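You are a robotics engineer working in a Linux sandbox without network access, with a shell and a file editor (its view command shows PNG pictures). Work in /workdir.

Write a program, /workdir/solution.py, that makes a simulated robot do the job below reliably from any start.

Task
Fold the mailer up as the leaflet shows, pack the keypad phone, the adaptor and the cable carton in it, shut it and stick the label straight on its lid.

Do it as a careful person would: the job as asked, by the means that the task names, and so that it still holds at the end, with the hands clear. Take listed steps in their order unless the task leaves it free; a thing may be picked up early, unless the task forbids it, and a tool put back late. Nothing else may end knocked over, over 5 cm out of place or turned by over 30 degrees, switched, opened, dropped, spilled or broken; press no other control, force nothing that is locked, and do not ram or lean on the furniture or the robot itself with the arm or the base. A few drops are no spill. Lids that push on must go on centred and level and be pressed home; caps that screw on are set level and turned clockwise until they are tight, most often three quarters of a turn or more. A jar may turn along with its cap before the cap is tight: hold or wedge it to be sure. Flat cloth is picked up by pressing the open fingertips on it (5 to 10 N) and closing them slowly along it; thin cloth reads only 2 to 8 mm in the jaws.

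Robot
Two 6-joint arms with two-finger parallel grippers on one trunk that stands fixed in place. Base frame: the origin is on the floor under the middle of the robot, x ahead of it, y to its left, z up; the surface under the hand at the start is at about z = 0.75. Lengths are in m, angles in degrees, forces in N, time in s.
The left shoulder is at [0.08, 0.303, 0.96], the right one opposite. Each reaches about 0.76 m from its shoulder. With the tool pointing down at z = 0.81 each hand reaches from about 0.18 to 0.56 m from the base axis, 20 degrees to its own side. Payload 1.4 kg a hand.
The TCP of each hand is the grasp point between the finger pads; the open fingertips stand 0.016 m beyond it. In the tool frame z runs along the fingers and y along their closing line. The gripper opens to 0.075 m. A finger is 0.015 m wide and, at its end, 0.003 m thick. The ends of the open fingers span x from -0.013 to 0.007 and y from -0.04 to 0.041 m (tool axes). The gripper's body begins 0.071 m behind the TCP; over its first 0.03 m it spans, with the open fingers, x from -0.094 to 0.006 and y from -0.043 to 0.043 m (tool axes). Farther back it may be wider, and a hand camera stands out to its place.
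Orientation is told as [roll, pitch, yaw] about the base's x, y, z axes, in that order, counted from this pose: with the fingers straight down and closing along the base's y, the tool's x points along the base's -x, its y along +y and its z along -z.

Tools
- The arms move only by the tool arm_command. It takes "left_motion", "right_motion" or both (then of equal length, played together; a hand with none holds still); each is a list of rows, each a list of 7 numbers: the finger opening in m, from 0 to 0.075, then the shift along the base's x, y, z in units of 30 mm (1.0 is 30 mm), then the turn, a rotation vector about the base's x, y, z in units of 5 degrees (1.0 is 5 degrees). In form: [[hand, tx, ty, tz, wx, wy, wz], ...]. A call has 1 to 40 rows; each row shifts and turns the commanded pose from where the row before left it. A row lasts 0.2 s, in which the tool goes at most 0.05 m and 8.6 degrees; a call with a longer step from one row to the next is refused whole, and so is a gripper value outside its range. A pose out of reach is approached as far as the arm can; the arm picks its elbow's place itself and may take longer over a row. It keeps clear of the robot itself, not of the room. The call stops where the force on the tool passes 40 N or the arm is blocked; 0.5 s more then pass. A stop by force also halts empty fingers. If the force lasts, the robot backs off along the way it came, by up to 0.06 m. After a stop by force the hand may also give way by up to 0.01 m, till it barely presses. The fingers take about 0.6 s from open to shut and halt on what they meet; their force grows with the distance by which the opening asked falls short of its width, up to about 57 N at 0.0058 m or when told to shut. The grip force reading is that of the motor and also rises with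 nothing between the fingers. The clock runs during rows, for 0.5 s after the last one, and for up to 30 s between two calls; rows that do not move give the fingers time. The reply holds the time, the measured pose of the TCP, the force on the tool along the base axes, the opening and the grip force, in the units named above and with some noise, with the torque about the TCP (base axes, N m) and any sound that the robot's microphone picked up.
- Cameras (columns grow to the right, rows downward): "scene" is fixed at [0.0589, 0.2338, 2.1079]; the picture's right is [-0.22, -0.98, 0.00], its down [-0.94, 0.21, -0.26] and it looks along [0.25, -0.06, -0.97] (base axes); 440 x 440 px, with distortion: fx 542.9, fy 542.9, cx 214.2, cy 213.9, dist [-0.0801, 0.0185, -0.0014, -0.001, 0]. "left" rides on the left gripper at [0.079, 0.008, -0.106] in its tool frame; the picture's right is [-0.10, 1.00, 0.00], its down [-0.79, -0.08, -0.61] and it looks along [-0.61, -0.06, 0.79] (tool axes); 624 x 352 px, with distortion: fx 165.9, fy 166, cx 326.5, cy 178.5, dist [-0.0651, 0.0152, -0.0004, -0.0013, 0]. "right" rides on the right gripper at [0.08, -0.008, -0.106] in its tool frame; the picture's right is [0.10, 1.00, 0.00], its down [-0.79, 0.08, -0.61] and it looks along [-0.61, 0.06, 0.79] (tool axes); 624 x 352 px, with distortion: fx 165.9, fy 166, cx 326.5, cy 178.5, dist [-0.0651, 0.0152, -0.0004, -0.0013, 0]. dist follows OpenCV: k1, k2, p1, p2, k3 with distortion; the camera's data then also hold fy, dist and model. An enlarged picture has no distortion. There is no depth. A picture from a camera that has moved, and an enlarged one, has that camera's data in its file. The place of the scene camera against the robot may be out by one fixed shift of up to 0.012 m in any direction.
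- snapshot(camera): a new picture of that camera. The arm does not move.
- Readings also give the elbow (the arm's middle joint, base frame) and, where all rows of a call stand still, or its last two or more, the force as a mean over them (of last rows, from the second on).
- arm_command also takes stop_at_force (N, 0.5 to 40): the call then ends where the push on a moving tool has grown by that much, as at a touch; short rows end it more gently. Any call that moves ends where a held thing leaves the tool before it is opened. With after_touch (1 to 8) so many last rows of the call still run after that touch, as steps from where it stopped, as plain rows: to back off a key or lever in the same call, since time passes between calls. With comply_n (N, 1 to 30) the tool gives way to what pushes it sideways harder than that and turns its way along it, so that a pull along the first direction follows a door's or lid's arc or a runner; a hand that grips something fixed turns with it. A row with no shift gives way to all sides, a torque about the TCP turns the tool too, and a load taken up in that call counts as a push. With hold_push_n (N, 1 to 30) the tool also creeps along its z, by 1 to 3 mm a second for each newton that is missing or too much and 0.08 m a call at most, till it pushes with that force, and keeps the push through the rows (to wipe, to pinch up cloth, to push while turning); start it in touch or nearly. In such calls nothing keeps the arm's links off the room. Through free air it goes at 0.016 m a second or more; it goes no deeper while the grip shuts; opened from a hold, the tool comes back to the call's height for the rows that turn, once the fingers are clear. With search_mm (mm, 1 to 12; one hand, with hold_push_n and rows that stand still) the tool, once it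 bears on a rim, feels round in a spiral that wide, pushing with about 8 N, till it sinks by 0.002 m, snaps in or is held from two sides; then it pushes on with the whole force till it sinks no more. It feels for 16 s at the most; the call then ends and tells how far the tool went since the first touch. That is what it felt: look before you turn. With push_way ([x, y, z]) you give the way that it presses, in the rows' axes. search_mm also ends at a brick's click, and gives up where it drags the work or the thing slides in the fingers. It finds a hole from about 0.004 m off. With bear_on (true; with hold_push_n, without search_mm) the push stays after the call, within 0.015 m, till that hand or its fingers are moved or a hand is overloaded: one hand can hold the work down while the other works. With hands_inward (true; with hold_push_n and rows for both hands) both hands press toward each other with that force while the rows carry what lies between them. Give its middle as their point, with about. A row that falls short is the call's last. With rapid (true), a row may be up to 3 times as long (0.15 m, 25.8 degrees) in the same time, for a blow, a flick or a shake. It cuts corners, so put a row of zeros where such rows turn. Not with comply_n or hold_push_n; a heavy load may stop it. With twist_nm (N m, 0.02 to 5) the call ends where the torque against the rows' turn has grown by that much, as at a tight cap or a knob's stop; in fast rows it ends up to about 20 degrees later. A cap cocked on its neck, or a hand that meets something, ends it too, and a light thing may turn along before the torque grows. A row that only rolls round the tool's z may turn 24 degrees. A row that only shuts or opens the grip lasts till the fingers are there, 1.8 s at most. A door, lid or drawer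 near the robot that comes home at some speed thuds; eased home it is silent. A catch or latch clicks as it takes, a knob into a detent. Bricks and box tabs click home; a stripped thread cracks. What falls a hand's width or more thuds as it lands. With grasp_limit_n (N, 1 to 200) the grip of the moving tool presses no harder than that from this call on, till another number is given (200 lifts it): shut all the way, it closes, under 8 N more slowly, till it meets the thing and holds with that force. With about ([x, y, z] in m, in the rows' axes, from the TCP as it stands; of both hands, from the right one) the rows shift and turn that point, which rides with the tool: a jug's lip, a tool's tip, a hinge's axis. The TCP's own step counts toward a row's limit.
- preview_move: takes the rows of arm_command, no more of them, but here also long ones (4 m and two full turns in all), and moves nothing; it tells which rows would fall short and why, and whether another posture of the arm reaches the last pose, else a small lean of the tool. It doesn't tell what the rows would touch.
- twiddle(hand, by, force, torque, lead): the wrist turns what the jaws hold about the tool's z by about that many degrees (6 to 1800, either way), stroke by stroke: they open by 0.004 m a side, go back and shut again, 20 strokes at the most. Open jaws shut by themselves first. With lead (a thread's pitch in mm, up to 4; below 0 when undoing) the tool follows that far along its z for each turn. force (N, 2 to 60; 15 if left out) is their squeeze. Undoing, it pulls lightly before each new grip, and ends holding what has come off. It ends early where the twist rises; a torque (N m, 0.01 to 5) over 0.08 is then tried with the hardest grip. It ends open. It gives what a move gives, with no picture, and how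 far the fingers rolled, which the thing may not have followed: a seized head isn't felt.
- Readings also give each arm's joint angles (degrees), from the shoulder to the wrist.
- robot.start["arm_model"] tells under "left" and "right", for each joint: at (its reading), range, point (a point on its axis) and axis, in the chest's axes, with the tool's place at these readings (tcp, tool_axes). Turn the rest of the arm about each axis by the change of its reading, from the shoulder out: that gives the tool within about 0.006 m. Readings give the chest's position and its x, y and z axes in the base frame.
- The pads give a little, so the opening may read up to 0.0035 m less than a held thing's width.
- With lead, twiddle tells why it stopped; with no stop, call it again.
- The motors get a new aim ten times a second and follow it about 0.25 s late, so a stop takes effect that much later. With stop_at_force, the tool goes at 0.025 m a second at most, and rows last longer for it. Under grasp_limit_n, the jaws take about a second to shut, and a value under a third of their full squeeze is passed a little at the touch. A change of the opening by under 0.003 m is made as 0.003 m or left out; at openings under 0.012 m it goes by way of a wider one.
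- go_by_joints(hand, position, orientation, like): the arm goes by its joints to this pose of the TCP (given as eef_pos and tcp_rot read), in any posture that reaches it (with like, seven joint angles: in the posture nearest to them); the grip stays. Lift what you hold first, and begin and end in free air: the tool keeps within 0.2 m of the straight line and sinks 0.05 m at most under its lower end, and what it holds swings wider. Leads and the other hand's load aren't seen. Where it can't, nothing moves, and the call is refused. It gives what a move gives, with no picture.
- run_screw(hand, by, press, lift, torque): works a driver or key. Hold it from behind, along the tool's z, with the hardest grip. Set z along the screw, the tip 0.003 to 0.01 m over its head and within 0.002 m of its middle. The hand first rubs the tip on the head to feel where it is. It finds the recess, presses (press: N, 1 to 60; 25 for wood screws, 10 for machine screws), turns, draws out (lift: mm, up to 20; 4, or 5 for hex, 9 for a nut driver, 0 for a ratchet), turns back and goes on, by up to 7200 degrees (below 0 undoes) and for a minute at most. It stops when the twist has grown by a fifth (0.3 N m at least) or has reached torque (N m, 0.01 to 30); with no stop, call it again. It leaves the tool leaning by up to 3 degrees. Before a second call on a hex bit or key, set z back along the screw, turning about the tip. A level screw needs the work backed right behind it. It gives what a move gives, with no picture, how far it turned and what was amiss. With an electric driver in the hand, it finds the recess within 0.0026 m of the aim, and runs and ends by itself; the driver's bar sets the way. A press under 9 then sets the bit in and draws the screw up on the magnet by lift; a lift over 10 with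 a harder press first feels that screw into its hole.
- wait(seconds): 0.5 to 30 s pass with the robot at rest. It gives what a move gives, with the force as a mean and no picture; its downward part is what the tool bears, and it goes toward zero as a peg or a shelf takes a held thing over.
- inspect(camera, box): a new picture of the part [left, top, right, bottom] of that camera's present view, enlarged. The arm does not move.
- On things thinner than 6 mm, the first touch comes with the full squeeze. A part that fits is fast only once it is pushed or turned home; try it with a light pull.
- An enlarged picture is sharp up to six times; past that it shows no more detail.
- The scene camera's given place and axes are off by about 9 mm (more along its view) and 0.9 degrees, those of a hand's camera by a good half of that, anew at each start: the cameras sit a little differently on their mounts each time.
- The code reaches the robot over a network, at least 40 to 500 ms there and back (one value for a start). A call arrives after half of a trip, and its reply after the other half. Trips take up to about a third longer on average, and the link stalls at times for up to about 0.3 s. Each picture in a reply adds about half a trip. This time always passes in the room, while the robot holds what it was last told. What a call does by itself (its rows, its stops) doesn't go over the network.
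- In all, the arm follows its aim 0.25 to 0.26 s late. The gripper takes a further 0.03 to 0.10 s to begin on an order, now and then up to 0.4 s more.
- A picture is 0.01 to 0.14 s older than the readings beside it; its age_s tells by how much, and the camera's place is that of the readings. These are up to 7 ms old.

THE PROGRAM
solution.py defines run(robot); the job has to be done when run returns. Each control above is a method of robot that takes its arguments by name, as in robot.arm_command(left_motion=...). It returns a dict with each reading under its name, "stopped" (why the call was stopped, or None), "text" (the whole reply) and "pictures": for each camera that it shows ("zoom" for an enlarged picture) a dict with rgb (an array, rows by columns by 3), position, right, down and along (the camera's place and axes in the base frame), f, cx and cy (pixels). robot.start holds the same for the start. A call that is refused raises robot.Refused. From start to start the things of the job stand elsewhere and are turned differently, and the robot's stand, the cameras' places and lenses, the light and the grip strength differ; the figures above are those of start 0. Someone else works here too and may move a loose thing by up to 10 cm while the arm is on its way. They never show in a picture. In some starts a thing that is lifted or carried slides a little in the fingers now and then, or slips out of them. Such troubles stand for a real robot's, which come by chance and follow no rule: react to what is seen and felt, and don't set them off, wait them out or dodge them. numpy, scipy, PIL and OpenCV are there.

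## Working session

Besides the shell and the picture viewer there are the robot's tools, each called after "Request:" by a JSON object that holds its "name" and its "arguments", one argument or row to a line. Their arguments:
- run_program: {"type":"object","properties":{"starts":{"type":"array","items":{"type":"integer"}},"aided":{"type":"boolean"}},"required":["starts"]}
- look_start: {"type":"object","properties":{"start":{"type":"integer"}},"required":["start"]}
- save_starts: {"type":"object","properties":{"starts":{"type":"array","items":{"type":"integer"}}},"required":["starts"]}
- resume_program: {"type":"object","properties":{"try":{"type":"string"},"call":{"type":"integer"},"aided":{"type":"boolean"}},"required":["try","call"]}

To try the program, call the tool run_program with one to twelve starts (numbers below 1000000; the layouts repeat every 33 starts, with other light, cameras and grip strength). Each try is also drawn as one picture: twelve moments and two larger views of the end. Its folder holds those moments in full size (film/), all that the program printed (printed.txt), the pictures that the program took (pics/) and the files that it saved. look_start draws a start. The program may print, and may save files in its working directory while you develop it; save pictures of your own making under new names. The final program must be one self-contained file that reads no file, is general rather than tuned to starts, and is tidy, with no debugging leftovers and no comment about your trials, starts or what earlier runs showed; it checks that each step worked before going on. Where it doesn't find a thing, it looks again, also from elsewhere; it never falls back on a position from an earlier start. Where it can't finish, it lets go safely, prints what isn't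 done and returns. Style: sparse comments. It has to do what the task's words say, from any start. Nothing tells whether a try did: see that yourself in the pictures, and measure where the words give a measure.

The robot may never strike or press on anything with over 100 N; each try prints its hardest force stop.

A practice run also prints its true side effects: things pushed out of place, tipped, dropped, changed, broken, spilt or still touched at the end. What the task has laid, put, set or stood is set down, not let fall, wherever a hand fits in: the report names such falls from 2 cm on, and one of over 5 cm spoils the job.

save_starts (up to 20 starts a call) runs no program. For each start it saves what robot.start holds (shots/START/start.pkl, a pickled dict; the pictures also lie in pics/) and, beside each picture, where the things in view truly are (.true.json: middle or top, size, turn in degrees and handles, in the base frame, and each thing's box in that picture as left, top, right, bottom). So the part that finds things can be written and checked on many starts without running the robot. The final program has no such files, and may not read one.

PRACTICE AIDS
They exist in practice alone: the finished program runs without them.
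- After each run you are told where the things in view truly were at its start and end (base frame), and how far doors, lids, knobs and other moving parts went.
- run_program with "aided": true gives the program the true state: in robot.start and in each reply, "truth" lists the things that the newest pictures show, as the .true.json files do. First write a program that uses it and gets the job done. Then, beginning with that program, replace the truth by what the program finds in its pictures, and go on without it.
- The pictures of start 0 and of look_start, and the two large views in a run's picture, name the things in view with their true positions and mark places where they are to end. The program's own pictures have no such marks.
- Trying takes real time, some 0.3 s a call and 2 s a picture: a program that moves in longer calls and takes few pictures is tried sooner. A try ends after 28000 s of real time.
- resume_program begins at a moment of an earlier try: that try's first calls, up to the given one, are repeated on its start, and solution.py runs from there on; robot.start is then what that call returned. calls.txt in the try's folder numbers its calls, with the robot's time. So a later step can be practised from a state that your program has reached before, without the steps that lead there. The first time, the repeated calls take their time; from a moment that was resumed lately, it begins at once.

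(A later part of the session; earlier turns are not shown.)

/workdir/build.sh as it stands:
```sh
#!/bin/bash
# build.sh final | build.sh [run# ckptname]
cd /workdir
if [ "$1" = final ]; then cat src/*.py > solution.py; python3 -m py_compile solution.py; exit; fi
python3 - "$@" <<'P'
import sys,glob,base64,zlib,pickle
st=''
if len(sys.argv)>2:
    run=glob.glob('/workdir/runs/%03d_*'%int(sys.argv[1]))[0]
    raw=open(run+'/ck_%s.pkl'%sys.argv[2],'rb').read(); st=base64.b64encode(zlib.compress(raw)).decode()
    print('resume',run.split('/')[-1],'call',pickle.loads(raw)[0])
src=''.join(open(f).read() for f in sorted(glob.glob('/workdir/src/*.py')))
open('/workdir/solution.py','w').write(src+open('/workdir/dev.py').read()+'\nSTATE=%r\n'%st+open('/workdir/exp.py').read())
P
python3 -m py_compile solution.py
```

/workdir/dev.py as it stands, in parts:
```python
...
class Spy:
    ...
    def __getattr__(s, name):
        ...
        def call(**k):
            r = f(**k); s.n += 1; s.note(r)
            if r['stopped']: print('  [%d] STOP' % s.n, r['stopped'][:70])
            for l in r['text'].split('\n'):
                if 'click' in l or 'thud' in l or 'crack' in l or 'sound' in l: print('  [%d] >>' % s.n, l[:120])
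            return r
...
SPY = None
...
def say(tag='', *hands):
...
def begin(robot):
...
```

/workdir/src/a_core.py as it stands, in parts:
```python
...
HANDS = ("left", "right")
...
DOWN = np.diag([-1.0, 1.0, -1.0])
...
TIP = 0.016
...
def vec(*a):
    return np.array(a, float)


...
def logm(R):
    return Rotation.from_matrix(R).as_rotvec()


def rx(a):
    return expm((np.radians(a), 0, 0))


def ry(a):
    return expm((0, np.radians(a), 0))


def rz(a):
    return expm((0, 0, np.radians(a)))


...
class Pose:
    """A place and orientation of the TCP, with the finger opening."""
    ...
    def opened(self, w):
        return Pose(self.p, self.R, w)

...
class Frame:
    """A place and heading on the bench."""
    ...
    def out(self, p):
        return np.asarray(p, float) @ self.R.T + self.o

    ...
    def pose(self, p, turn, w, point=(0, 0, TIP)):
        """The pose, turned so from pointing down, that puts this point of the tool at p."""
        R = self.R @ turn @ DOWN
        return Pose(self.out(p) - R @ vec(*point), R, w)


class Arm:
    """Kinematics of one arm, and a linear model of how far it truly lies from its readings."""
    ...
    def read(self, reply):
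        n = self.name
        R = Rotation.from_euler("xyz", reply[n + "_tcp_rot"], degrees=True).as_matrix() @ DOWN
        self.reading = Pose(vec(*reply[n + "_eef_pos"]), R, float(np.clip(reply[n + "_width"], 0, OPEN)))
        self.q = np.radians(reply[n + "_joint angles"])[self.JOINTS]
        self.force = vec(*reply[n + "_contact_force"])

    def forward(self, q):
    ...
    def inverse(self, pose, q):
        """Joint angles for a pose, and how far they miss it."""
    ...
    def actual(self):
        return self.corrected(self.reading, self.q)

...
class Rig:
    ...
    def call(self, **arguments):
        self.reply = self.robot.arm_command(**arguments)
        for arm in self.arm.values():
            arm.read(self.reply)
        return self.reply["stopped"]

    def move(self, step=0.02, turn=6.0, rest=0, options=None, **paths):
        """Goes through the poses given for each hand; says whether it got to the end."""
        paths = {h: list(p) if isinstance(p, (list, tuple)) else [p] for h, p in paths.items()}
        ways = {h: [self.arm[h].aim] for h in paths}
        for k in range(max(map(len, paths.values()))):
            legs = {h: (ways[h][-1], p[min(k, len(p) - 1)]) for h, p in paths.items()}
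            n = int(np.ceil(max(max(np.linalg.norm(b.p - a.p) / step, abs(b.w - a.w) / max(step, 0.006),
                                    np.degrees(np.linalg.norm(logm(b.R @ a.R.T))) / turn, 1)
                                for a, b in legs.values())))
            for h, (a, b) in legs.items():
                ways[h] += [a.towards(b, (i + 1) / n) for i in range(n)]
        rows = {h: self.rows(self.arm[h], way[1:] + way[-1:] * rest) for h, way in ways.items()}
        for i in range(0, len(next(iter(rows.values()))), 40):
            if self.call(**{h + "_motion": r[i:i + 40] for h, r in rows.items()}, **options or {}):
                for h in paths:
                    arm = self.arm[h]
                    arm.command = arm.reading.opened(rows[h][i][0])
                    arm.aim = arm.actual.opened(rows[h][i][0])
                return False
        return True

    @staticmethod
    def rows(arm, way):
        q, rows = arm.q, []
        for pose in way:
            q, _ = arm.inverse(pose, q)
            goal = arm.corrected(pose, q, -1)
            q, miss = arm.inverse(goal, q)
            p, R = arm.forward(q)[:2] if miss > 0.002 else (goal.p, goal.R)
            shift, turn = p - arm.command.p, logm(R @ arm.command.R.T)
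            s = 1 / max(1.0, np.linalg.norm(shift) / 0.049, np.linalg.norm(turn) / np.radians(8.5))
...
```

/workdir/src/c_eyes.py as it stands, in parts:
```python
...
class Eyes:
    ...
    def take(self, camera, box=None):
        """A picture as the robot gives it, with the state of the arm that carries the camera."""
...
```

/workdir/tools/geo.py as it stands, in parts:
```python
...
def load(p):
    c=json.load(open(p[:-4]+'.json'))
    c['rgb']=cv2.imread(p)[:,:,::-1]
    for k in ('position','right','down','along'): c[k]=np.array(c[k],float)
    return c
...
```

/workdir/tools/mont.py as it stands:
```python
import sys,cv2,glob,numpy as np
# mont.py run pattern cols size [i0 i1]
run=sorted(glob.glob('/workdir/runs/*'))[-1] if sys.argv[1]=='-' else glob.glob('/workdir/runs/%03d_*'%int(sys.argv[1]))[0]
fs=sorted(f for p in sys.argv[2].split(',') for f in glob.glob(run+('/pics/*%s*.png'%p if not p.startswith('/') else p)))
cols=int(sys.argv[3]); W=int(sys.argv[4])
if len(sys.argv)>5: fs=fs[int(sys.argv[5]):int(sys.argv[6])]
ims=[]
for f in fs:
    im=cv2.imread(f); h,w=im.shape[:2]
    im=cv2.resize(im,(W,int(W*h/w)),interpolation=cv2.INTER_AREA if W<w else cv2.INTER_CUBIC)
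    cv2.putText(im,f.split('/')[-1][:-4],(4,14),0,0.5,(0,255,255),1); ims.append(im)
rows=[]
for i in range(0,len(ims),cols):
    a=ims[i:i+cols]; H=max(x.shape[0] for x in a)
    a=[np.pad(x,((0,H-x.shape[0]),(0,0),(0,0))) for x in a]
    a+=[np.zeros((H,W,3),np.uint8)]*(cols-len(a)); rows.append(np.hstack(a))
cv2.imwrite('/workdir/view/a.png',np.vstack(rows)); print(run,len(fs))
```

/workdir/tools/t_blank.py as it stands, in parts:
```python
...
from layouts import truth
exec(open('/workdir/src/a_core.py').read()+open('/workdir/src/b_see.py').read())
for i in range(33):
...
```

Request:
{"name": "resume_program", "arguments": {
  "try": "017_start22",
  "call": 45,
  "aided": true
}}

```text
start 22: the program ran to its end; ended at 99 s after 19 calls; force stops 0; side effects: mp box is still touched; picture: runs/018_start22/film.png
truly, at the start (base frame, m): mailer middle [0.383, -0.005, 0.751], turned -96.0 degrees; keypad phone middle [0.407, 0.303, 0.758], turned 165.0 degrees; mailer inside top [0.387, -0.005, 0.753], turned -96.0 degrees; adaptor middle [0.557, 0.204, 0.761], turned -84.0 degrees; cable carton middle [0.68, 0.129, 0.759], turned 166.0 degrees; label middle [0.544, -0.313, 0.825], turned -106.0 degrees; mailer right front ear middle [0.287, -0.111, 0.751], turned to -0.0 degrees (shut 90.0, open 0.0); mailer right outer wall middle [0.369, -0.132, 0.751], turned to -0.0 degrees (shut 90.0, open 0.0); mailer right wall top middle [0.365, -0.166, 0.751], turned to 0.0 degrees (shut 90.0, open 0.0); mailer front wall middle [0.299, 0.005, 0.751], turned to -0.0 degrees (shut 90.0, open 0.0); mailer right inner wall middle [0.361, -0.2, 0.751], turned to 0.0 degrees (shut 90.0, open 0.0); mailer right back ear middle [0.454,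 -0.13, 0.751], turned to 0.0 degrees (shut 90.0, open 0.0); mailer back wall middle [0.468, -0.014, 0.751], turned to -0.0 degrees (shut 90.0, open 0.0); mailer left front ear middle [0.313, 0.12, 0.751], turned to -0.0 degrees (shut 90.0, open 0.0); mailer left wall top middle [0.401, 0.157, 0.751], turned to 0.0 degrees (shut 90.0, open 0.0); mailer left inner wall middle [0.405, 0.191, 0.751], turned to 0.0 degrees (shut 90.0, open 0.0)
truly, at the end (base frame, m): mailer middle [0.397, -0.016, 0.751], turned -96.0 degrees; keypad phone middle [0.407, 0.303, 0.758], turned 165.0 degrees; mailer inside top [0.401, -0.017, 0.753], turned -96.0 degrees; adaptor middle [0.557, 0.204, 0.761], turned -84.0 degrees; cable carton middle [0.68, 0.129, 0.759], turned 166.0 degrees; label middle [0.544, -0.313, 0.825], turned -106.0 degrees; mailer back wall middle [0.482, -0.025, 0.751], turned to 0.0 degrees (shut 90.0, open 0.0); mailer left back ear middle [0.492, 0.091, 0.752], turned to 0.0 degrees (shut 90.0, open 0.0); mailer front wall middle [0.312, -0.008, 0.752], turned to 1.1 degrees (shut 90.0, open 0.0); mailer lid middle [0.565, -0.034, 0.752], turned to 0.1 degrees (shut 90.0, open 0.0); mailer right back ear middle [0.469, -0.141, 0.752], turned to 0.0 degrees (shut 90.0, open 0.0); mailer left outer wall middle [0.41, 0.11, 0.752], turned to 0.0 degrees (shut 90.0, open 0.0); mailer right outer wall middle [0.384, -0.143, 0.752], turned to 0.0 degrees (shut 90.0, open 0.0); mailer right front ear middle [0.301, -0.124, 0.752], turned to 0.0 degrees (shut 90.0, open 0.0); mailer left lid wing middle [0.577, 0.073, 0.752], turned to -0.0 degrees (shut 90.0, open 0.0); mailer left wall top middle [0.413, 0.145, 0.752], turned to -0.0 degrees (shut 90.0, open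 0.0)
truly, parts that move: mailer right front ear turns from 90 (shut) to 0 (open) degrees: -0 at the start, -0 to -0 on the way, 0 at the end; mailer right outer wall turns from 90 (shut) to 0 (open) degrees: -0 at the start, -0 to -0 on the way, 0 at the end; mailer right wall top turns from 90 (shut) to 0 (open) degrees: 0 at the start, 0 to 0 on the way, -0 at the end; mailer front wall turns from 90 (shut) to 0 (open) degrees: -0 at the start, -0 to 1.2 on the way, 1.1 at the end; mailer right inner wall turns from 90 (shut) to 0 (open) degrees: 0 at the start, 0 to 0 on the way, 0 at the end; mailer right back ear turns from 90 (shut) to 0 (open) degrees: 0 at the start, 0 to 0 on the way, 0 at the end; mailer back wall turns from 90 (shut) to 0 (open) degrees: -0 at the start, -0 to -0 on the way, 0 at the end; mailer left front ear turns from 90 (shut) to 0 (open) degrees: -0 at the start, -0 to -0 on the way, 0 at the end
47 over L[44 -7 18] F[-1 0 1] w0 R[-128 -26 15] F[0 0 1] w0 m[10 -3 1] 0 
48 down L[53 -13 6] F[-3 2 11] w0 R[-128 -28 0] F[0 0 1] w0 m[16 -8 1] 0 
49 in R[-107 -34 -4] F[-2 -2 0] w0 m[22 -10 2] -1 
50 unload R[-105 -35 -4] F[-1 -1 0] w0 m[23 -11 2] -1 
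51 a15 R[-103 -38 4] F[-1 -1 -1] w0 m[24 -12 2] 0 
52 a30 R[-92 -32 19] F[-2 -1 0] w0 m[25 -12 1] 0 
53 a40 R[-86 -30 29] F[-2 -2 0] w0 m[25 -12 1] 0 
54 a50 R[-81 -31 34] F[-2 -3 1] w0 m[25 -12 1] 0 
55 off R[-133 -27 41] F[0 1 1] w0 m[25 -12 1] 0 
56 low R[-131 -28 27] F[0 1 2] w0 m[25 -12 1] 0 
57 under R[-103 -35 26] F[-1 -2 1] w0 m[25 -12 1] 0 
58 arc30 R[-97 -38 43] F[-1 1 -2] w0 m[25 -12 1] 0 
59 arc60 R[-81 -41 61] F[-1 0 -1] w0 m[25 -12 1] 0 
60 arc90 R[-53 -41 77] F[-1 0 0] w0 m[25 -12 1] 0 
61 arc130 R[-20 -47 69] F[-1 0 0] w0 m[25 -12 1] 0 
62 arc168 R[-14 -49 56] F[-8 -5 9] w0 m[25 -12 1] 0 
63 back R[-78 -41 105] F[0 0 -1] w0 m[25 -12 1] 0 
== ckpt front call 64
```

```bash
cd /workdir; python3 - <<'E'
p='dev.py'; s=open(p).read()
s=s.replace("if 'click' in l or 'thud' in l or 'crack' in l or 'sound' in l: print('  [%d] >>' % s.n, l[:120])","if name == 'arm_command' and l.strip() and not l.startswith(('clock', 'left_', 'right_', 'chest')): print('  [%d] >>' % s.n, l[:220])")
open(p,'w').write(s)
E
cat > exp.py <<'E'
def T(s,pitch=0,roll=0,yaw=0): return ry(-pitch)@rx(-s*roll)@rz(-s*yaw)
def prev(h,g):
    a=SPY.job.arm[h]; c=a.command
    r=SPY.r.preview_move(**{h+'_motion':[[0,*((g.p-c.p)/0.03),*(np.degrees(logm(g.R@c.R.T))/5)]]})
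    return r['text']
def run(robot):
    j=begin(robot); rig=j.rig; L,R='left','right'
    rig.move(0.04,8,right=j.pose((-0.128,-0.03,0.08),T(-1,13,20,90),0))
    for u,v,p,r,y in ((-0.14,-0.03,45,20,90),(-0.14,-0.03,45,0,90),(-0.14,-0.03,35,0,90),(-0.14,-0.03,35,20,90),(-0.14,0.03,35,20,90),(-0.14,-0.03,25,20,90),(-0.12,-0.03,45,20,90),(-0.14,-0.03,45,40,90),(-0.14,-0.07,45,0,90)):
        g=j.pose((u,v,0.005),T(-1,p,r,y),0)
        print(u,v,p,r,y,np.degrees(j.arm[R].inverse(g,j.arm[R].q)[0]).round(),prev(R,g)[:200])
    P=lambda u,z,p=13: j.pose((u,-0.03,z),T(-1,p,20,90),0)
    rig.move(0.02,right=[P(-0.125,0.06,0),P(-0.14,0.02,45)]); say('off',R)
    print({k:v for k,v in rig.reply.items() if k not in ('truth','pictures') and not k.startswith('left')})
    j.eyes.take('scene')
E
./build.sh 17 cal
```

```text
resume 017_start22 call 45
```

Request:
{"name": "resume_program", "arguments": {
  "try": "017_start22",
  "call": 45
}}

```text
start 22: the program ran to its end; ended at 68 s after 12 calls; force stops 0; side effects: none; picture: runs/019_start22/film.png
truly, at the start (base frame, m): mailer middle [0.383, -0.005, 0.751], turned -96.0 degrees; keypad phone middle [0.407, 0.303, 0.758], turned 165.0 degrees; mailer inside top [0.387, -0.005, 0.753], turned -96.0 degrees; adaptor middle [0.557, 0.204, 0.761], turned -84.0 degrees; cable carton middle [0.68, 0.129, 0.759], turned 166.0 degrees; label middle [0.544, -0.313, 0.825], turned -106.0 degrees; mailer right front ear middle [0.287, -0.111, 0.751], turned to -0.0 degrees (shut 90.0, open 0.0); mailer right outer wall middle [0.369, -0.132, 0.751], turned to -0.0 degrees (shut 90.0, open 0.0); mailer right wall top middle [0.365, -0.166, 0.751], turned to 0.0 degrees (shut 90.0, open 0.0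); mailer front wall middle [0.299, 0.005, 0.751], turned to -0.0 degrees (shut 90.0, open 0.0); mailer right inner wall middle [0.361, -0.2, 0.751], turned to 0.0 degrees (shut 90.0, open 0.0); mailer right back ear middle [0.454, -0.13, 0.751], turned to 0.0 degrees (shut 90.0, open 0.0); mailer back wall middle [0.468, -0.014, 0.751], turned to -0.0 degrees (shut 90.0, open 0.0); mailer left front ear middle [0.313, 0.12, 0.751], turned to -0.0 degrees (shut 90.0, open 0.0); mailer left wall top middle [0.401, 0.157, 0.751], turned to 0.0 degrees (shut 90.0, open 0.0); mailer left inner wall middle [0.405, 0.191, 0.751], turned to 0.0 degrees (shut 90.0, open 0.0)
truly, at the end (base frame, m): mailer middle [0.383, -0.005, 0.751], turned -96.0 degrees; keypad phone middle [0.407, 0.303, 0.758], turned 165.0 degrees; mailer inside top [0.387, -0.005, 0.753], turned -96.0 degrees; adaptor middle [0.557, 0.204, 0.761], turned -84.0 degrees; cable carton middle [0.68, 0.129, 0.759], turned 166.0 degrees; label middle [0.544, -0.313, 0.825], turned -106.0 degrees; mailer front wall middle [0.299, 0.005, 0.751], turned to -0.0 degrees (shut 90.0, open 0.0); mailer right front ear middle [0.287, -0.111, 0.751], turned to -0.0 degrees (shut 90.0, open 0.0); mailer left front ear middle [0.313, 0.12, 0.751], turned to -0.0 degrees (shut 90.0, open 0.0); mailer right outer wall middle [0.369, -0.132, 0.751], turned to -0.0 degrees (shut 90.0, open 0.0); mailer right wall top middle [0.365, -0.166, 0.751], turned to 0.0 degrees (shut 90.0, open 0.0); mailer right inner wall middle [0.361, -0.2, 0.751], turned to 0.0 degrees (shut 90.0, open 0.0); mailer left outer wall middle [0.398, 0.122, 0.751], turned to -0.0 degrees (shut 90.0, open 0.0); mailer back wall middle [0.468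, -0.014, 0.751], turned to -0.0 degrees (shut 90.0, open 0.0); mailer right back ear middle [0.454, -0.13, 0.751], turned to 0.0 degrees (shut 90.0, open 0.0); mailer left wall top middle [0.401, 0.157, 0.751], turned to 0.0 degrees (shut 90.0, open 0.0)
truly, parts that move: mailer right front ear turns from 90 (shut) to 0 (open) degrees: -0 at the start, -0 to -0 on the way, -0 at the end; mailer right outer wall turns from 90 (shut) to 0 (open) degrees: -0 at the start, -0 to -0 on the way, -0 at the end; mailer right wall top turns from 90 (shut) to 0 (open) degrees: 0 at the start, 0 to 0 on the way, 0 at the end; mailer front wall turns from 90 (shut) to 0 (open) degrees: -0 at the start, -0 to -0 on the way, -0 at the end; mailer right inner wall turns from 90 (shut) to 0 (open) degrees: 0 at the start, 0 to 0 on the way, 0 at the end; mailer right back ear turns from 90 (shut) to 0 (open) degrees: 0 at the start, 0 to 0 on the way, 0 at the end; mailer back wall turns from 90 (shut) to 0 (open) degrees: -0 at the start, -0 to -0 on the way, -0 at the end; mailer left front ear turns from 90 (shut) to 0 (open) degrees: -0 at the start, -0 to -0 on the way, -0 at the end
and would fall short: row 1 (row 1: the arm would meet the robot's body; short by 0.036 m and 14.0 degrees; no clear posture reaches the last pose from here; it does with the tool turned by [-1
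-0.14 -0.03 45 40 90 [ 78.  37. 161. -70. 118. -37.] right hand would fall short: row 1 (row 1: the arm would meet the robot's body; short by 0.048 m and 21.0 degrees; no clear posture reaches the last pose from here)
-0.14 -0.07 45 0 90 [ 82.  36. 128.  15. 135.  -3.] right hand would fall short: row 1 (row 1: the arm would meet the robot's body; short by 0.051 m and 22.0 degrees; no clear posture reaches the last pose from here)
  [47] >> right hand out of reach, approached as far as the arm can: row 9 (row 9: the arm would meet the robot's body; short by 0.007 m and 6.0 degrees)
  [47] >> right joints allow a turn about the tool's z of: [10.0, 0.0]
47 off R[-132 -28 40] F[0 -1 1] w0 m[10 -3 1] 0 
{'stopped': None, 'text': "clock: 67.4\nleft_eef_pos: [0.2439, 0.4717, 0.9626]\nleft_tcp_rot: [0.4, -1.2, 20.2]\nleft_contact_force: [-1.7, 0.2, 0.6]\nleft_torque: [0.0, -0.01, 0.0]\nleft_width: 0.075\nleft_grasp_force: 0.0\nleft_joint angles: [-39.7, 3.5, 0.0, 104.7, 70.6, 90.0, -19.5]\nleft_elbow: [0.0881, 0.323, 1.224]\nright_eef_pos: [0.2348, -0.0155, 0.8057]\nright_tcp_rot: [-26.6, -21.2, 92.4]\nright_contact_force: [0.3, -0.6, 1.2]\nright_torque: [-0.04, 0.02, 0.04]\nright_width: 0.0\nright_grasp_force: 43.2\nright_joint angles: [69.3, 14.4, 0.0, 138.6, -2.6, 106.5, -22.4]\nright_elbow: [0.0898, -0.2199, 1.2159]\nright hand out of reach, approached as far as the arm can: row 9 (row 9: the arm would meet the robot's body; short by 0.007 m and 6.0 degrees)\nright joints allow a turn about the tool's z of: [10.0, 0.0]\nchest position: [-0.0, -0.0001, 0.9601]\nchest axes: [[1.0, 0.0, 0.0], [0.0, 1.0, 0.0], [0.0, 0.0, 1.0]]", 'clock': 67.4, 'right_eef_pos': [0.2348, -0.0155, 0.8057], 'right_tcp_rot': [-26.6, -21.2, 92.4], 'right_contact_force': [0.3, -0.6, 1.2], 'right_torque':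 [-0.04, 0.02, 0.04], 'right_width': 0.0, 'right_grasp_force': 43.2, 'right_joint angles': [69.3, 14.4, 0.0, 138.6, -2.6, 106.5, -22.4], 'right_elbow': [0.0898, -0.2199, 1.2159], 'right hand out of reach, approached as far as the arm can': "row 9 (row 9: the arm would meet the robot's body; short by 0.007 m and 6.0 degrees)", "right joints allow a turn about the tool's z of": [10.0, 0.0], 'chest position': [-0.0, -0.0001, 0.9601], 'chest axes': [[1.0, 0.0, 0.0], [0.0, 1.0, 0.0], [0.0, 0.0, 1.0]]}
```

```bash
cd /workdir; head -12 runs/019_start22/printed.txt | cut -c1-330; python3 tools/mont.py 19 'scene' 2 700
```

```text
  [46] >> right joints allow a turn about the tool's z of: [150.0, -90.0]
-0.14 -0.03 45 20 90 [ 82.  31. 142. -21. 131. -21.] right hand would fall short: row 1 (row 1: the arm would meet the robot's body; short by 0.046 m and 17.0 degrees; no clear posture reaches the last pose from here)
-0.14 -0.03 45 0 90 [ 82.  41. 117.  21. 135.  -3.] right hand would fall short: row 1 (row 1: the arm would meet the robot's body; short by 0.045 m and 21.0 degrees; no clear posture reaches the last pose from here)
-0.14 -0.03 35 0 90 [ 78.  37. 117.  22. 125.  -7.] right hand would fall short: row 1 (row 1: the arm would meet the robot's body; short by 0.036 m and 14.0 degrees; no clear posture reaches the last pose from here; it does with the tool turned by [-1
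-0.14 -0.03 35 20 90 [ 77.  25. 142. -15. 120. -21.] right hand would fall short: row 1 (row 1: the arm would meet the robot's body; short by 0.038 m and 11.0 degrees; no clear posture reaches the last pose from here; it does with the tool turned by [-3
-0.14 0.03 35 20 90 [ 78.  33. 126.  -6. 120. -19.] right hand would fall short: row 1 (row 1: the arm would meet the robot's body; short by 0.04 m and 10.0 degrees; no clear posture reaches the last pose from here; it does with the tool turned by [-19
-0.14 -0.03 25 20 90 [ 72.  22. 140.  -8. 108. -21.] right hand would fall short: row 1 (row 1: the arm would meet the robot's body; short by 0.024 m and 4.0 degrees; no clear posture reaches the last pose from here; it does with the tool turned by [-1.
-0.12 -0.03 45 20 90 [ 78.  31. 143. -25. 129. -26.] right hand would fall short: row 1 (row 1: the arm would meet the robot's body; short by 0.036 m and 14.0 degrees; no clear posture reaches the last pose from here; it does with the tool turned by [-1
-0.14 -0.03 45 40 90 [ 78.  37. 161. -70. 118. -37.] right hand would fall short: row 1 (row 1: the arm would meet the robot's body; short by 0.048 m and 21.0 degrees; no clear posture reaches the last pose from here)
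-0.14 -0.07 45 0 90 [ 82.  36. 128.  15. 135.  -3.] right hand would fall short: row 1 (row 1: the arm would meet the robot's body; short by 0.051 m and 22.0 degrees; no clear posture reaches the last pose from here)
  [47] >> right hand out of reach, approached as far as the arm can: row 9 (row 9: the arm would meet the robot's body; short by 0.007 m and 6.0 degrees)
  [47] >> right joints allow a turn about the tool's z of: [10.0, 0.0]
/workdir/runs/019_start22 1
```

View /workdir/view/a.png

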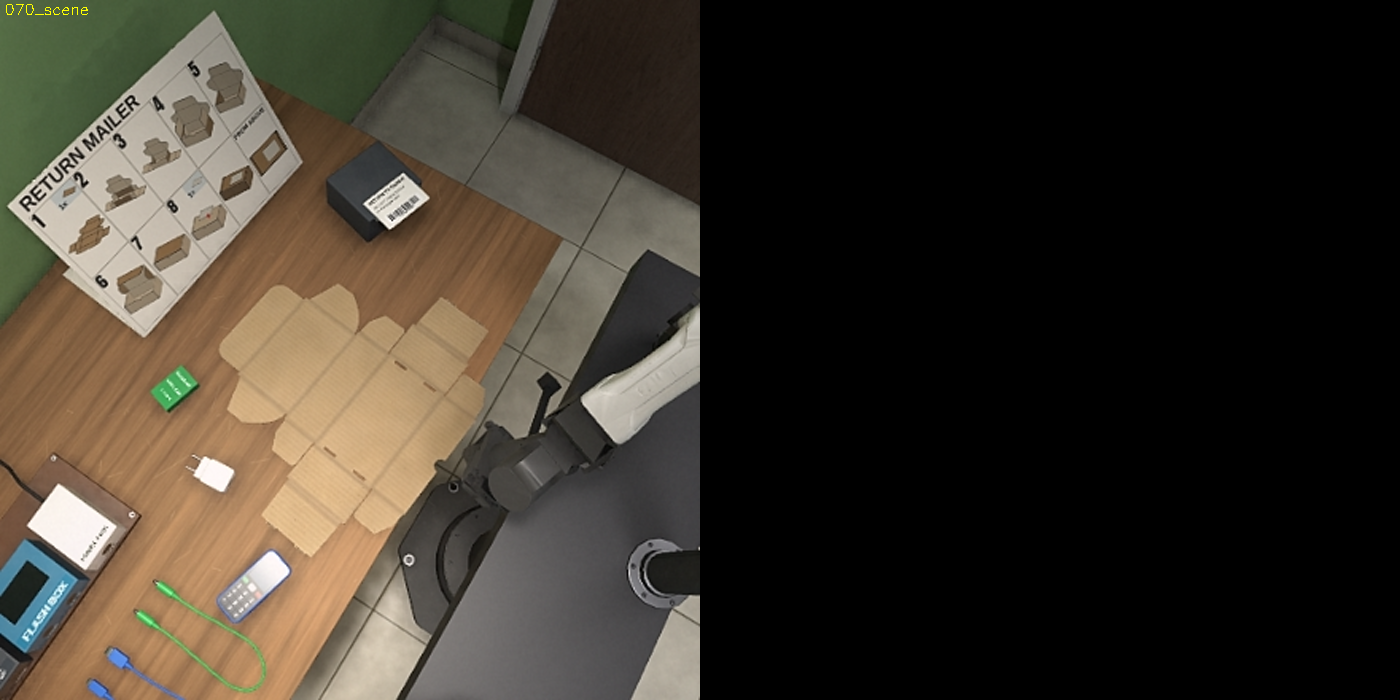

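```bash
cd /workdir; cat > exp.py <<'E'
def T(s,pitch=0,roll=0,yaw=0): return ry(-pitch)@rx(-s*roll)@rz(-s*yaw)
def run(robot):
    j=begin(robot); rig=j.rig; L,R='left','right'
    rig.move(0.04,8,right=j.pose((-0.03,-0.08,0.08),T(-1,10,10,45),0))
    rng=np.random.default_rng(0); a=j.arm[R]; c=a.command; out=[]
    while len(out)<350:
        Rm=T(-1,rng.uniform(-10,55),rng.uniform(-15,60),rng.uniform(-20,110))@DOWN
        g=Pose(vec(rng.uniform(0.17,0.36),rng.uniform(-0.28,0.1),rng.uniform(0.75,0.86))-Rm[:,2]*TIP,Rm,0)
        q,miss=a.inverse(g,a.q)
        if miss>0.002 or (g.p-Rm[:,2]*0.17)[0]>0.27: continue
        t=SPY.r.preview_move(right_motion=[[0,*((g.p-c.p)/0.03),*(np.degrees(logm(g.R@c.R.T))/5)]])['text']
        out.append((g.p,g.R,q,t))
    pickle.dump(out,open('prev.pkl','wb'))
E
./build.sh 17 cal
```

```text
resume 017_start22 call 45
```

Request:
{"name": "resume_program", "arguments": {
  "try": "017_start22",
  "call": 45
}}

```text
start 22: the program ran to its end; ended at 169 s after 351 calls; force stops 0; side effects: none; picture: runs/020_start22/film.png
truly, at the start (base frame, m): mailer middle [0.383, -0.005, 0.751], turned -96.0 degrees; keypad phone middle [0.407, 0.303, 0.758], turned 165.0 degrees; mailer inside top [0.387, -0.005, 0.753], turned -96.0 degrees; adaptor middle [0.557, 0.204, 0.761], turned -84.0 degrees; cable carton middle [0.68, 0.129, 0.759], turned 166.0 degrees; label middle [0.544, -0.313, 0.825], turned -106.0 degrees; mailer right front ear middle [0.287, -0.111, 0.751], turned to -0.0 degrees (shut 90.0, open 0.0); mailer right outer wall middle [0.369, -0.132, 0.751], turned to -0.0 degrees (shut 90.0, open 0.0); mailer right wall top middle [0.365, -0.166, 0.751], turned to 0.0 degrees (shut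 90.0, open 0.0); mailer front wall middle [0.299, 0.005, 0.751], turned to -0.0 degrees (shut 90.0, open 0.0); mailer right inner wall middle [0.361, -0.2, 0.751], turned to 0.0 degrees (shut 90.0, open 0.0); mailer right back ear middle [0.454, -0.13, 0.751], turned to 0.0 degrees (shut 90.0, open 0.0); mailer back wall middle [0.468, -0.014, 0.751], turned to -0.0 degrees (shut 90.0, open 0.0); mailer left front ear middle [0.313, 0.12, 0.751], turned to -0.0 degrees (shut 90.0, open 0.0); mailer left wall top middle [0.401, 0.157, 0.751], turned to 0.0 degrees (shut 90.0, open 0.0); mailer left inner wall middle [0.405, 0.191, 0.751], turned to 0.0 degrees (shut 90.0, open 0.0)
truly, at the end (base frame, m): mailer middle [0.383, -0.005, 0.751], turned -96.0 degrees; keypad phone middle [0.407, 0.303, 0.758], turned 165.0 degrees; mailer inside top [0.387, -0.005, 0.753], turned -96.0 degrees; adaptor middle [0.557, 0.204, 0.761], turned -84.0 degrees; cable carton middle [0.68, 0.129, 0.759], turned 166.0 degrees; label middle [0.544, -0.313, 0.825], turned -106.0 degrees; mailer right outer wall middle [0.369, -0.132, 0.751], turned to -0.0 degrees (shut 90.0, open 0.0); mailer right front ear middle [0.287, -0.111, 0.751], turned to -0.0 degrees (shut 90.0, open 0.0); mailer right wall top middle [0.365, -0.166, 0.751], turned to 0.0 degrees (shut 90.0, open 0.0); mailer front wall middle [0.299, 0.005, 0.751], turned to -0.0 degrees (shut 90.0, open 0.0); mailer right inner wall middle [0.361, -0.2, 0.751], turned to 0.0 degrees (shut 90.0, open 0.0); mailer right back ear middle [0.454, -0.13, 0.751], turned to 0.0 degrees (shut 90.0, open 0.0); mailer back wall middle [0.468, -0.014, 0.751], turned to -0.0 degrees (shut 90.0, open 0.0); mailer left front ear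 middle [0.313, 0.12, 0.751], turned to -0.0 degrees (shut 90.0, open 0.0); mailer right lid wing middle [0.54, -0.131, 0.751], turned to 0.0 degrees (shut 90.0, open 0.0); mailer left outer wall middle [0.398, 0.122, 0.751], turned to -0.0 degrees (shut 90.0, open 0.0)
truly, parts that move: mailer right front ear turns from 90 (shut) to 0 (open) degrees: -0 at the start, -0 to -0 on the way, -0 at the end; mailer right outer wall turns from 90 (shut) to 0 (open) degrees: -0 at the start, -0 to -0 on the way, -0 at the end; mailer right wall top turns from 90 (shut) to 0 (open) degrees: 0 at the start, 0 to 0 on the way, 0 at the end; mailer front wall turns from 90 (shut) to 0 (open) degrees: -0 at the start, -0 to -0 on the way, -0 at the end; mailer right inner wall turns from 90 (shut) to 0 (open) degrees: 0 at the start, 0 to 0 on the way, 0 at the end; mailer right back ear turns from 90 (shut) to 0 (open) degrees: 0 at the start, 0 to 0 on the way, 0 at the end; mailer back wall turns from 90 (shut) to 0 (open) degrees: -0 at the start, -0 to -0 on the way, -0 at the end; mailer left front ear turns from 90 (shut) to 0 (open) degrees: -0 at the start, -0 to -0 on the way, -0 at the end
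  [46] >> right joints allow a turn about the tool's z of: [120.0, -120.0]
```

```bash
cd /workdir; cat > tools/env.py <<'E'
import sys,pickle,time,glob; sys.path.insert(0,'/workdir/tools')
exec(''.join(open(f).read() for f in sorted(glob.glob('/workdir/src/*.py'))))
np.set_printoptions(precision=3,suppress=True,linewidth=200)
START=pickle.load(open('/workdir/shots/22/start.pkl','rb'))
E
cat > tools/t_body.py <<'E'
exec(open('/workdir/tools/env.py').read())
import re,collections
out=pickle.load(open('/workdir/runs/020_start22/prev.pkl','rb'))
print(collections.Counter(re.sub(r'[-\d.]+','#',t)[:150] for *_,t in out).most_common(8))
a=Arm('right',START)
rows=[]
for p,R,q,t in out:
    bad='short' in t and 'body' in t and 'no clear' in t; ok='fall short' not in t
    if bad or ok:
        pts=a.forward(q)[3]; rows.append((bad,pts[2:],p,R))
print(len(rows),sum(r[0] for r in rows))
y=np.array([r[0] for r in rows])
def pts(r): 
    P,p,R=r[1:]; return np.array([P[1],P[2],P[3],p+R@vec(-.044,0,-.11),p+R@vec(.08,0,-.11),(P[0]+P[1])/2,p+R@vec(-.09,0,-.07)])
X=np.array([pts(r) for r in rows])
def dist(x):
    d=np.maximum(X[...,[0,2]]-x[:2],0); return (np.linalg.norm(d,axis=-1)+np.minimum((X[...,[0,2]]-x[:2]).max(-1),0)-x[2:]).min(1)
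from scipy.optimize import differential_evolution as de
r=de(lambda x:np.logaddexp(0,np.where(y,1,-1)*dist(x)/0.002).sum(),[(.08,.2),(.84,.96)]+[(0,.08)]*7,seed=0,maxiter=300)
print(r.x,r.fun,((dist(r.x)<0)!=y).sum(),np.sort(np.abs(dist(r.x))[(dist(r.x)<0)!=y]))
d=np.linalg.norm(np.maximum(X[...,[0,2]]-r.x[:2],0),axis=-1)-r.x[2:]; print(collections.Counter(d.argmin(1)[y]))
E
python3 tools/t_body.py
```

```text
[('every row is in reach', 219), ("right hand would fall short: row # (row #: the arm would meet the robot's body; short by # m and # degrees; no clear posture reaches the last pose fro", 131)]
350 131
[0.122 0.842 0.053 0.069 0.062 0.014 0.055 0.07  0.08 ] 192.81516192165876 24 [0.    0.001 0.002 0.002 0.003 0.004 0.006 0.008 0.01  0.01  0.011 0.013 0.013 0.015 0.017 0.018 0.02  0.022 0.022 0.023 0.028 0.034 0.043 0.045]
Counter({np.int64(4): 97, np.int64(6): 33, np.int64(2): 1})
```

```bash
cd /workdir; cat >> tools/t_body.py <<'E'
im=np.full((900,1600,3),255,np.uint8)
for k,(idx,name) in enumerate(((0,'w1'),(1,'w2'),(3,'motor'),(4,'cam'))):
    for row,(ax,lo) in enumerate(((2,0.72),(1,-0.42))):
        for b,P in zip(y,X[:,idx]):
            sc=1200 if ax==2 else 800
            cv2.circle(im,(int(k*400+(P[0]-0.02)*1200),int(row*450+450-(P[ax]-lo)*sc)),3,(0,0,255) if b else (0,160,0),-1)
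        for x in (0.1,0.15,0.2): cv2.line(im,(int(k*400+(x-.02)*1200),0),(int(k*400+(x-.02)*1200),900),(180,180,180),1)
        cv2.putText(im,name,(k*400+5,20),0,0.7,0,1)
for z in (0.8,0.9,1.0): cv2.line(im,(0,int(450-(z-.72)*1200)),(1600,int(450-(z-.72)*1200)),(180,180,180),1)
cv2.imwrite('/workdir/view/a.png',cv2.resize(im,None,fx=.75,fy=.75,interpolation=cv2.INTER_AREA))
E
python3 tools/t_body.py >/dev/null
```

```text
(no output)
```

View /workdir/view/a.png

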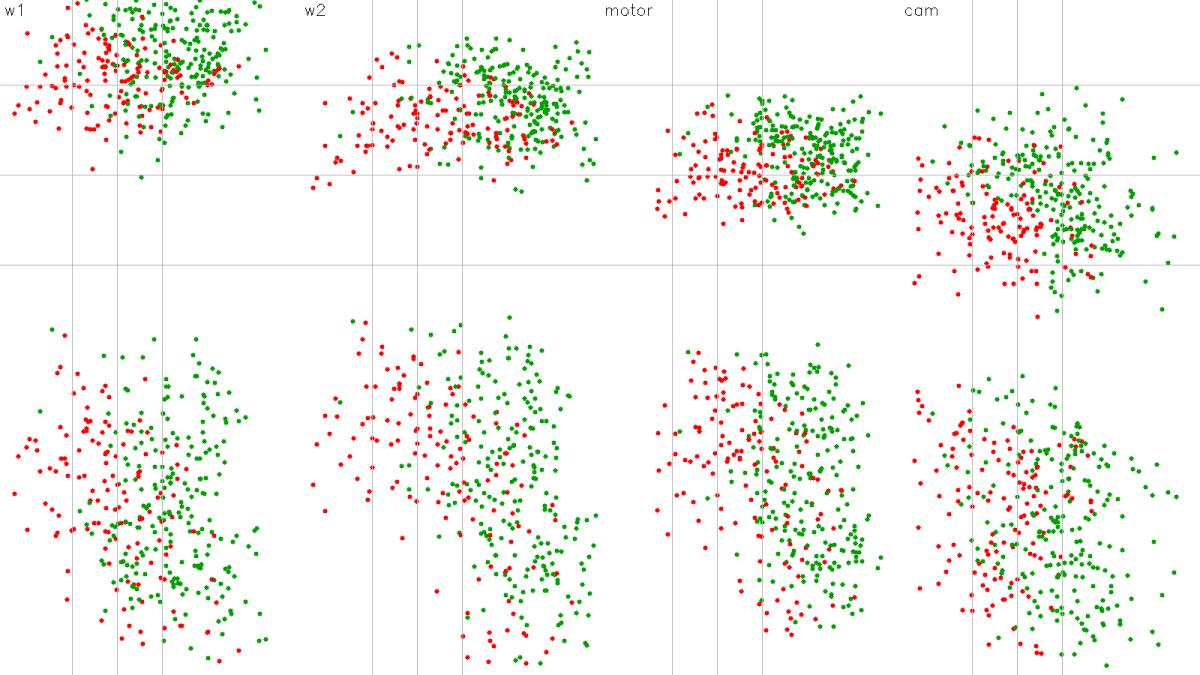

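```bash
cd /workdir; cat > tools/t_body2.py <<'E'
exec(open('/workdir/tools/env.py').read())
out=pickle.load(open('/workdir/runs/020_start22/prev.pkl','rb'))
a=Arm('right',START)
y=np.array(['short' in t for *_,t in out]); p=np.array([o[0] for o in out]); R=np.array([o[1] for o in out]); Q=np.array([o[2] for o in out])
W=np.array([a.forward(q)[3][3:5] for q in Q])
def parts(x):
    C=np.stack([p+R@vec(x[2],0,x[3]),p+R@vec(x[5],0,x[6]),W[:,1]],1); r=vec(x[4],x[7],x[8])
    e=C[...,[0,2]]-x[:2]; d=np.linalg.norm(np.maximum(e,0),axis=-1)+np.minimum(e.max(-1),0)-r
    return np.c_[d,(x[9]-Q[:,2])*0.2]
from scipy.optimize import differential_evolution as de
r=de(lambda x:np.log1p(np.logaddexp(0,np.where(y,1,-1)*parts(x).min(1)/0.002)).sum(),[(.1,.18),(.8,.94),(0.03,0.12),(-.16,-.08),(0.01,.08),(-.08,0),(-.16,-.05),(.02,.09),(.0,.08),(2.4,3.1)],seed=0,maxiter=400)
d=parts(r.x); w=(d.min(1)<0)!=y
print(r.x,r.fun,w.sum(),np.bincount(d.argmin(1)[y]))
for i in np.nonzero(w)[0]: print(y[i],d[i]*1000,np.degrees(Q[i]).round())
E
python3 tools/t_body2.py
```

```text
[ 0.131  0.838  0.096 -0.12   0.038 -0.02  -0.06   0.083  0.04   3.079] 28.070592583277552 14 [70 61]
True [ 43.299   5.812 157.05  191.512] [ 80.  11. 122.  36. 120.  90.]
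True [ 41.255  10.887 122.393  82.752] [-15.  11. 153.  29.  35.  -9.]
False [ 16.895 -11.627 100.604  82.695] [ 54.  26. 153. -50.  56. -11.]
False [ -0.466  50.19  157.861  92.396] [ 51.  -7. 150.   9. 120.  25.]
False [ 41.468  -7.58  133.537 152.424] [ 48.  20. 133.  28.  82.  60.]
True [ 74.648  13.937 148.254  65.62 ] [ -5. -12. 158.  30.  47.  11.]
False [ 41.417 -10.844  92.695 356.268] [ 88.  48.  74.  76. 138.  44.]
False [ -8.555   8.714 106.543 309.466] [ 77.  41.  88.  53. 132.  59.]
False [ 67.764 -22.429  65.859 193.852] [ 89.  26. 121.  51. 143.  15.]
True [ 20.141   8.832 153.246  14.347] [ 10. -63. 172.  29.  73.  25.]
True [ 16.97    2.833 149.586  57.405] [ 17. -13. 160.  18.  74.  -1.]
True [  5.638  61.825 164.081  92.607] [ 34.  19. 150. -31.  61.  52.]
True [65.471  1.86  80.754 79.814] [ 60.  24. 154. -45.  80. -36.]
True [  4.42   82.858 186.243  89.169] [  0.   8. 151.   2.  80.  -9.]
```

```bash
cd /workdir
python3 - <<'E'
p='dev.py'; s=open(p).read()
s=s.replace("not l.startswith(('clock', 'left_', 'right_', 'chest'))","not l.startswith(('clock', 'left_', 'right_', 'chest', 'left joints', 'right joints'))")
open(p,'w').write(s)
p='src/a_core.py'; s=open(p).read()
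a=s.index('        for i in range(0, len(next(iter(rows'); b=s.index('    @staticmethod\n    def rows')
s=s[:a]+'''        for i in range(0, len(next(iter(rows.values()))), 40):
            stopped = self.call(**{h + "_motion": r[i:i + 40] for h, r in rows.items()}, **options or {})
            short = [h for h in paths if stopped or f"{h} hand out of reach" in self.reply["text"]]
            for h in paths if short and i + 40 < len(rows[short[0]]) else short:
                arm, w = self.arm[h], rows[h][i:i + 40][-1][0]
                arm.command, arm.aim = arm.reading.opened(w), arm.actual.opened(w)
            if short:
                return False
        return True

'''+s[b:]
open(p,'w').write(s)
E
cat > exp.py <<'E'
def T(s,pitch=0,roll=0,yaw=0): return ry(-pitch)@rx(-s*roll)@rz(-s*yaw)
LOG=[]
def log():
    for h,a in SPY.job.arm.items(): LOG.append((h,a.q,a.reading.p,a.reading.R,a.command.p,a.command.R,a.force,vec(*SPY.job.rig.reply[h+'_torque'])))
def run(robot):
    j=begin(robot); rig=j.rig; L,R='left','right'
    F=Frame(0.40,0,0)
    for (u,v),t in (((0.0,0.27),(0,0,0)),((0.12,0.17),(20,30,90)),((-0.08,0.2),(0,30,90))):
        h=R; s=-1
        P=lambda du,dv,z: F.pose((u+du,s*v+dv,z),T(s,*t),0)
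        rig.move(0.04,8,**{h:P(0,0,0.12)}); log(); rig.move(**{h:P(0,0,0.02)}); log()
        for d in ((0,0,-0.01),(0,0,-0.03),(0.02,0,-0.03),(-0.02,0,-0.03),(0,0.02,-0.03),(0,-0.02,-0.03),(0,0,-0.04),(0,0,-0.02)):
            rig.move(0.01,**{h:P(*d)}); log()
        rig.move(**{h:P(0,0,0.12)}); log()
    pickle.dump(LOG,open('log.pkl','wb'))
E
./build.sh 17 cal
cat > tools/t_stiff.py <<'E'
exec(open('/workdir/tools/env.py').read())
LOG=pickle.load(open(sys.argv[1],'rb')); A={h:Arm(h,START) for h in HANDS}
D=[];Tq=[]
for h,q,p,R,cp,cR,F,T in LOG:
    if h!='right': continue
    qc,_=A[h].inverse(Pose(cp+A[h].forward(q)[0]-p,cR@R.T@A[h].forward(q)[1],0),q)
    J=A[h].forward(q)[2]; D.append(q-qc); Tq.append(J.T@np.r_[F,T])
D=np.array(D);Tq=np.array(Tq)
for k in range(6):
    c=np.polyfit(D[:,k],Tq[:,k],1); print(k,c,'res',np.std(Tq[:,k]-np.polyval(c,D[:,k])).round(3),'range',np.ptp(Tq[:,k]).round(2),'air dq',np.degrees(D[[0,1,10,11,12,21,22,23,32],k]).round(2))
E
```

```text
resume 017_start22 call 45
```

Request:
{"name": "resume_program", "arguments": {
  "try": "017_start22",
  "call": 45
}}

```text
start 22: the program ran to its end; ended at 117 s after 33 calls; force stops 7, the hardest at 52 N; side effects: none; picture: runs/021_start22/film.png
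truly, at the start (base frame, m): mailer middle [0.383, -0.005, 0.751], turned -96.0 degrees; keypad phone middle [0.407, 0.303, 0.758], turned 165.0 degrees; mailer inside top [0.387, -0.005, 0.753], turned -96.0 degrees; adaptor middle [0.557, 0.204, 0.761], turned -84.0 degrees; cable carton middle [0.68, 0.129, 0.759], turned 166.0 degrees; label middle [0.544, -0.313, 0.825], turned -106.0 degrees; mailer right front ear middle [0.287, -0.111, 0.751], turned to -0.0 degrees (shut 90.0, open 0.0); mailer right outer wall middle [0.369, -0.132, 0.751], turned to -0.0 degrees (shut 90.0, open 0.0); mailer right wall top middle [0.365, -0.166, 0.751], turned to 0.0 degrees (shut 90.0, open 0.0); mailer front wall middle [0.299, 0.005, 0.751], turned to -0.0 degrees (shut 90.0, open 0.0); mailer right inner wall middle [0.361, -0.2, 0.751], turned to 0.0 degrees (shut 90.0, open 0.0); mailer right back ear middle [0.454, -0.13, 0.751], turned to 0.0 degrees (shut 90.0, open 0.0); mailer back wall middle [0.468, -0.014, 0.751], turned to -0.0 degrees (shut 90.0, open 0.0); mailer left front ear middle [0.313, 0.12, 0.751], turned to -0.0 degrees (shut 90.0, open 0.0); mailer left wall top middle [0.401, 0.157, 0.751], turned to 0.0 degrees (shut 90.0, open 0.0); mailer left inner wall middle [0.405, 0.191, 0.751], turned to 0.0 degrees (shut 90.0, open 0.0)
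truly, at the end (base frame, m): mailer middle [0.381, -0.003, 0.752], turned -98.0 degrees; keypad phone middle [0.407, 0.303, 0.758], turned 165.0 degrees; mailer inside top [0.385, -0.004, 0.753], turned -98.0 degrees; adaptor middle [0.557, 0.204, 0.761], turned -84.0 degrees; cable carton middle [0.68, 0.129, 0.759], turned 166.0 degrees; label middle [0.544, -0.313, 0.825], turned -106.0 degrees; mailer right inner wall middle [0.355, -0.198, 0.752], turned to 0.3 degrees (shut 90.0, open 0.0); mailer right wall top middle [0.359, -0.164, 0.752], turned to -0.3 degrees (shut 90.0, open 0.0); mailer right outer wall middle [0.364, -0.13, 0.752], turned to 0.0 degrees (shut 90.0, open 0.0); mailer right front ear middle [0.282, -0.107, 0.752], turned to 0.0 degrees (shut 90.0, open 0.0); mailer right back ear middle [0.449, -0.129, 0.752], turned to 0.0 degrees (shut 90.0, open 0.0); mailer right lid wing middle [0.535, -0.132, 0.752], turned to 0.0 degrees (shut 90.0, open 0.0); mailer front wall middle [0.296, 0.008, 0.752], turned to 0.2 degrees (shut 90.0, open 0.0); blue lead middle [0.403, 0.513, 0.752]; mailer back wall middle [0.466, -0.014, 0.752], turned to -0.2 degrees (shut 90.0, open 0.0); green lead middle [0.403, 0.401, 0.752]
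truly, parts that move: mailer right front ear turns from 90 (shut) to 0 (open) degrees: -0 at the start, -0 to -0 on the way, 0 at the end; mailer right outer wall turns from 90 (shut) to 0 (open) degrees: -0 at the start, -0 to -0 on the way, 0 at the end; mailer right wall top turns from 90 (shut) to 0 (open) degrees: 0 at the start, -0.4 to 0 on the way, -0.3 at the end; mailer front wall turns from 90 (shut) to 0 (open) degrees: -0 at the start, -0 to 0.2 on the way, 0.2 at the end; mailer right inner wall turns from 90 (shut) to 0 (open) degrees: 0 at the start, 0 to 0.4 on the way, 0.3 at the end; mailer right back ear turns from 90 (shut) to 0 (open) degrees: 0 at the start, 0 to 0 on the way, 0 at the end; mailer back wall turns from 90 (shut) to 0 (open) degrees: -0 at the start, -0.2 to -0 on the way, -0.2 at the end; mailer left front ear turns from 90 (shut) to 0 (open) degrees: -0 at the start, -0 to -0 on the way, -0 at the end
  [71] STOP stopped in row 3 (right hand): the force on the tool passed its limit 
  [71] >> stops so far: 1, the hardest at 42 N
  [71] >> stopped in row 3 (right hand): the force on the tool passed its limit at 42 N (the readings are from after the stop); the commanded pose is now the measured one
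  [72] STOP stopped in row 5 (right hand): the force on the tool passed its limit 
  [72] >> stops so far: 2, the hardest at 44 N
  [72] >> stopped in row 5 (right hand): the force on the tool passed its limit at 44 N (the readings are from after the stop); the commanded pose is now the measured one
  [73] STOP stopped in row 5 (right hand): the force on the tool passed its limit 
  [73] >> stops so far: 3, the hardest at 49 N
  [73] >> stopped in row 5 (right hand): the force on the tool passed its limit at 49 N (the readings are from after the stop); the commanded pose is now the measured one
  [74] STOP stopped in row 5 (right hand): the force on the tool passed its limit 
  [74] >> stops so far: 4, the hardest at 52 N
  [74] >> stopped in row 5 (right hand): the force on the tool passed its limit at 52 N (the readings are from after the stop); the commanded pose is now the measured one
  [75] STOP stopped in row 5 (right hand): the force on the tool passed its limit 
  [75] >> stops so far: 5, the hardest at 52 N
  [75] >> stopped in row 5 (right hand): the force on the tool passed its limit at 46 N (the readings are from after the stop); the commanded pose is now the measured one
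  [76] STOP stopped in row 5 (right hand): the force on the tool passed its limit 
  [76] >> stops so far: 6, the hardest at 52 N
  [76] >> stopped in row 5 (right hand): the force on the tool passed its limit at 47 N (the readings are from after the stop); the commanded pose is now the measured one
  [77] STOP stopped in row 4 (right hand): the force on the tool passed its limit 
  [77] >> stops so far: 7, the hardest at 52 N
  [77] >> stopped in row 4 (right hand): the force on the tool passed its limit at 43 N (the readings are from after the stop); the commanded pose is now the measured one
  [78] >> stops so far: 7, the hardest at 52 N
```

```bash
cd /workdir; python3 tools/t_stiff.py runs/021_start22/log.pkl
```

```text
0 [62.016 -0.019] res 0.265 range 3.4 air dq [-0.03 -0.13  0.01  0.19  0.   -0.18  0.24 -0.15 -0.14]
1 [66.109 -0.414] res 0.784 range 8.27 air dq [-1.01 -0.74  1.08 -0.87 -0.92  1.12  1.09 -0.55  1.27]
2 [65.144 -0.232] res 0.372 range 4.97 air dq [ 1.3  -0.48  0.23  1.09 -0.07  0.1  -0.58 -0.14  1.14]
3 [11.165  0.068] res 0.348 range 2.52 air dq [-0.01  0.6  -0.06 -0.07  0.29  0.06 -0.86  0.18 -2.34]
4 [10.582 -0.079] res 0.145 range 1.48 air dq [ 0.    0.06 -0.47  0.56  0.27 -0.47  0.64  0.32  0.66]
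5 [9.566 0.045] res 0.063 range 0.53 air dq [-0.08 -0.17 -0.24  0.33  0.    0.21  0.09 -0.08 -0.37]
```

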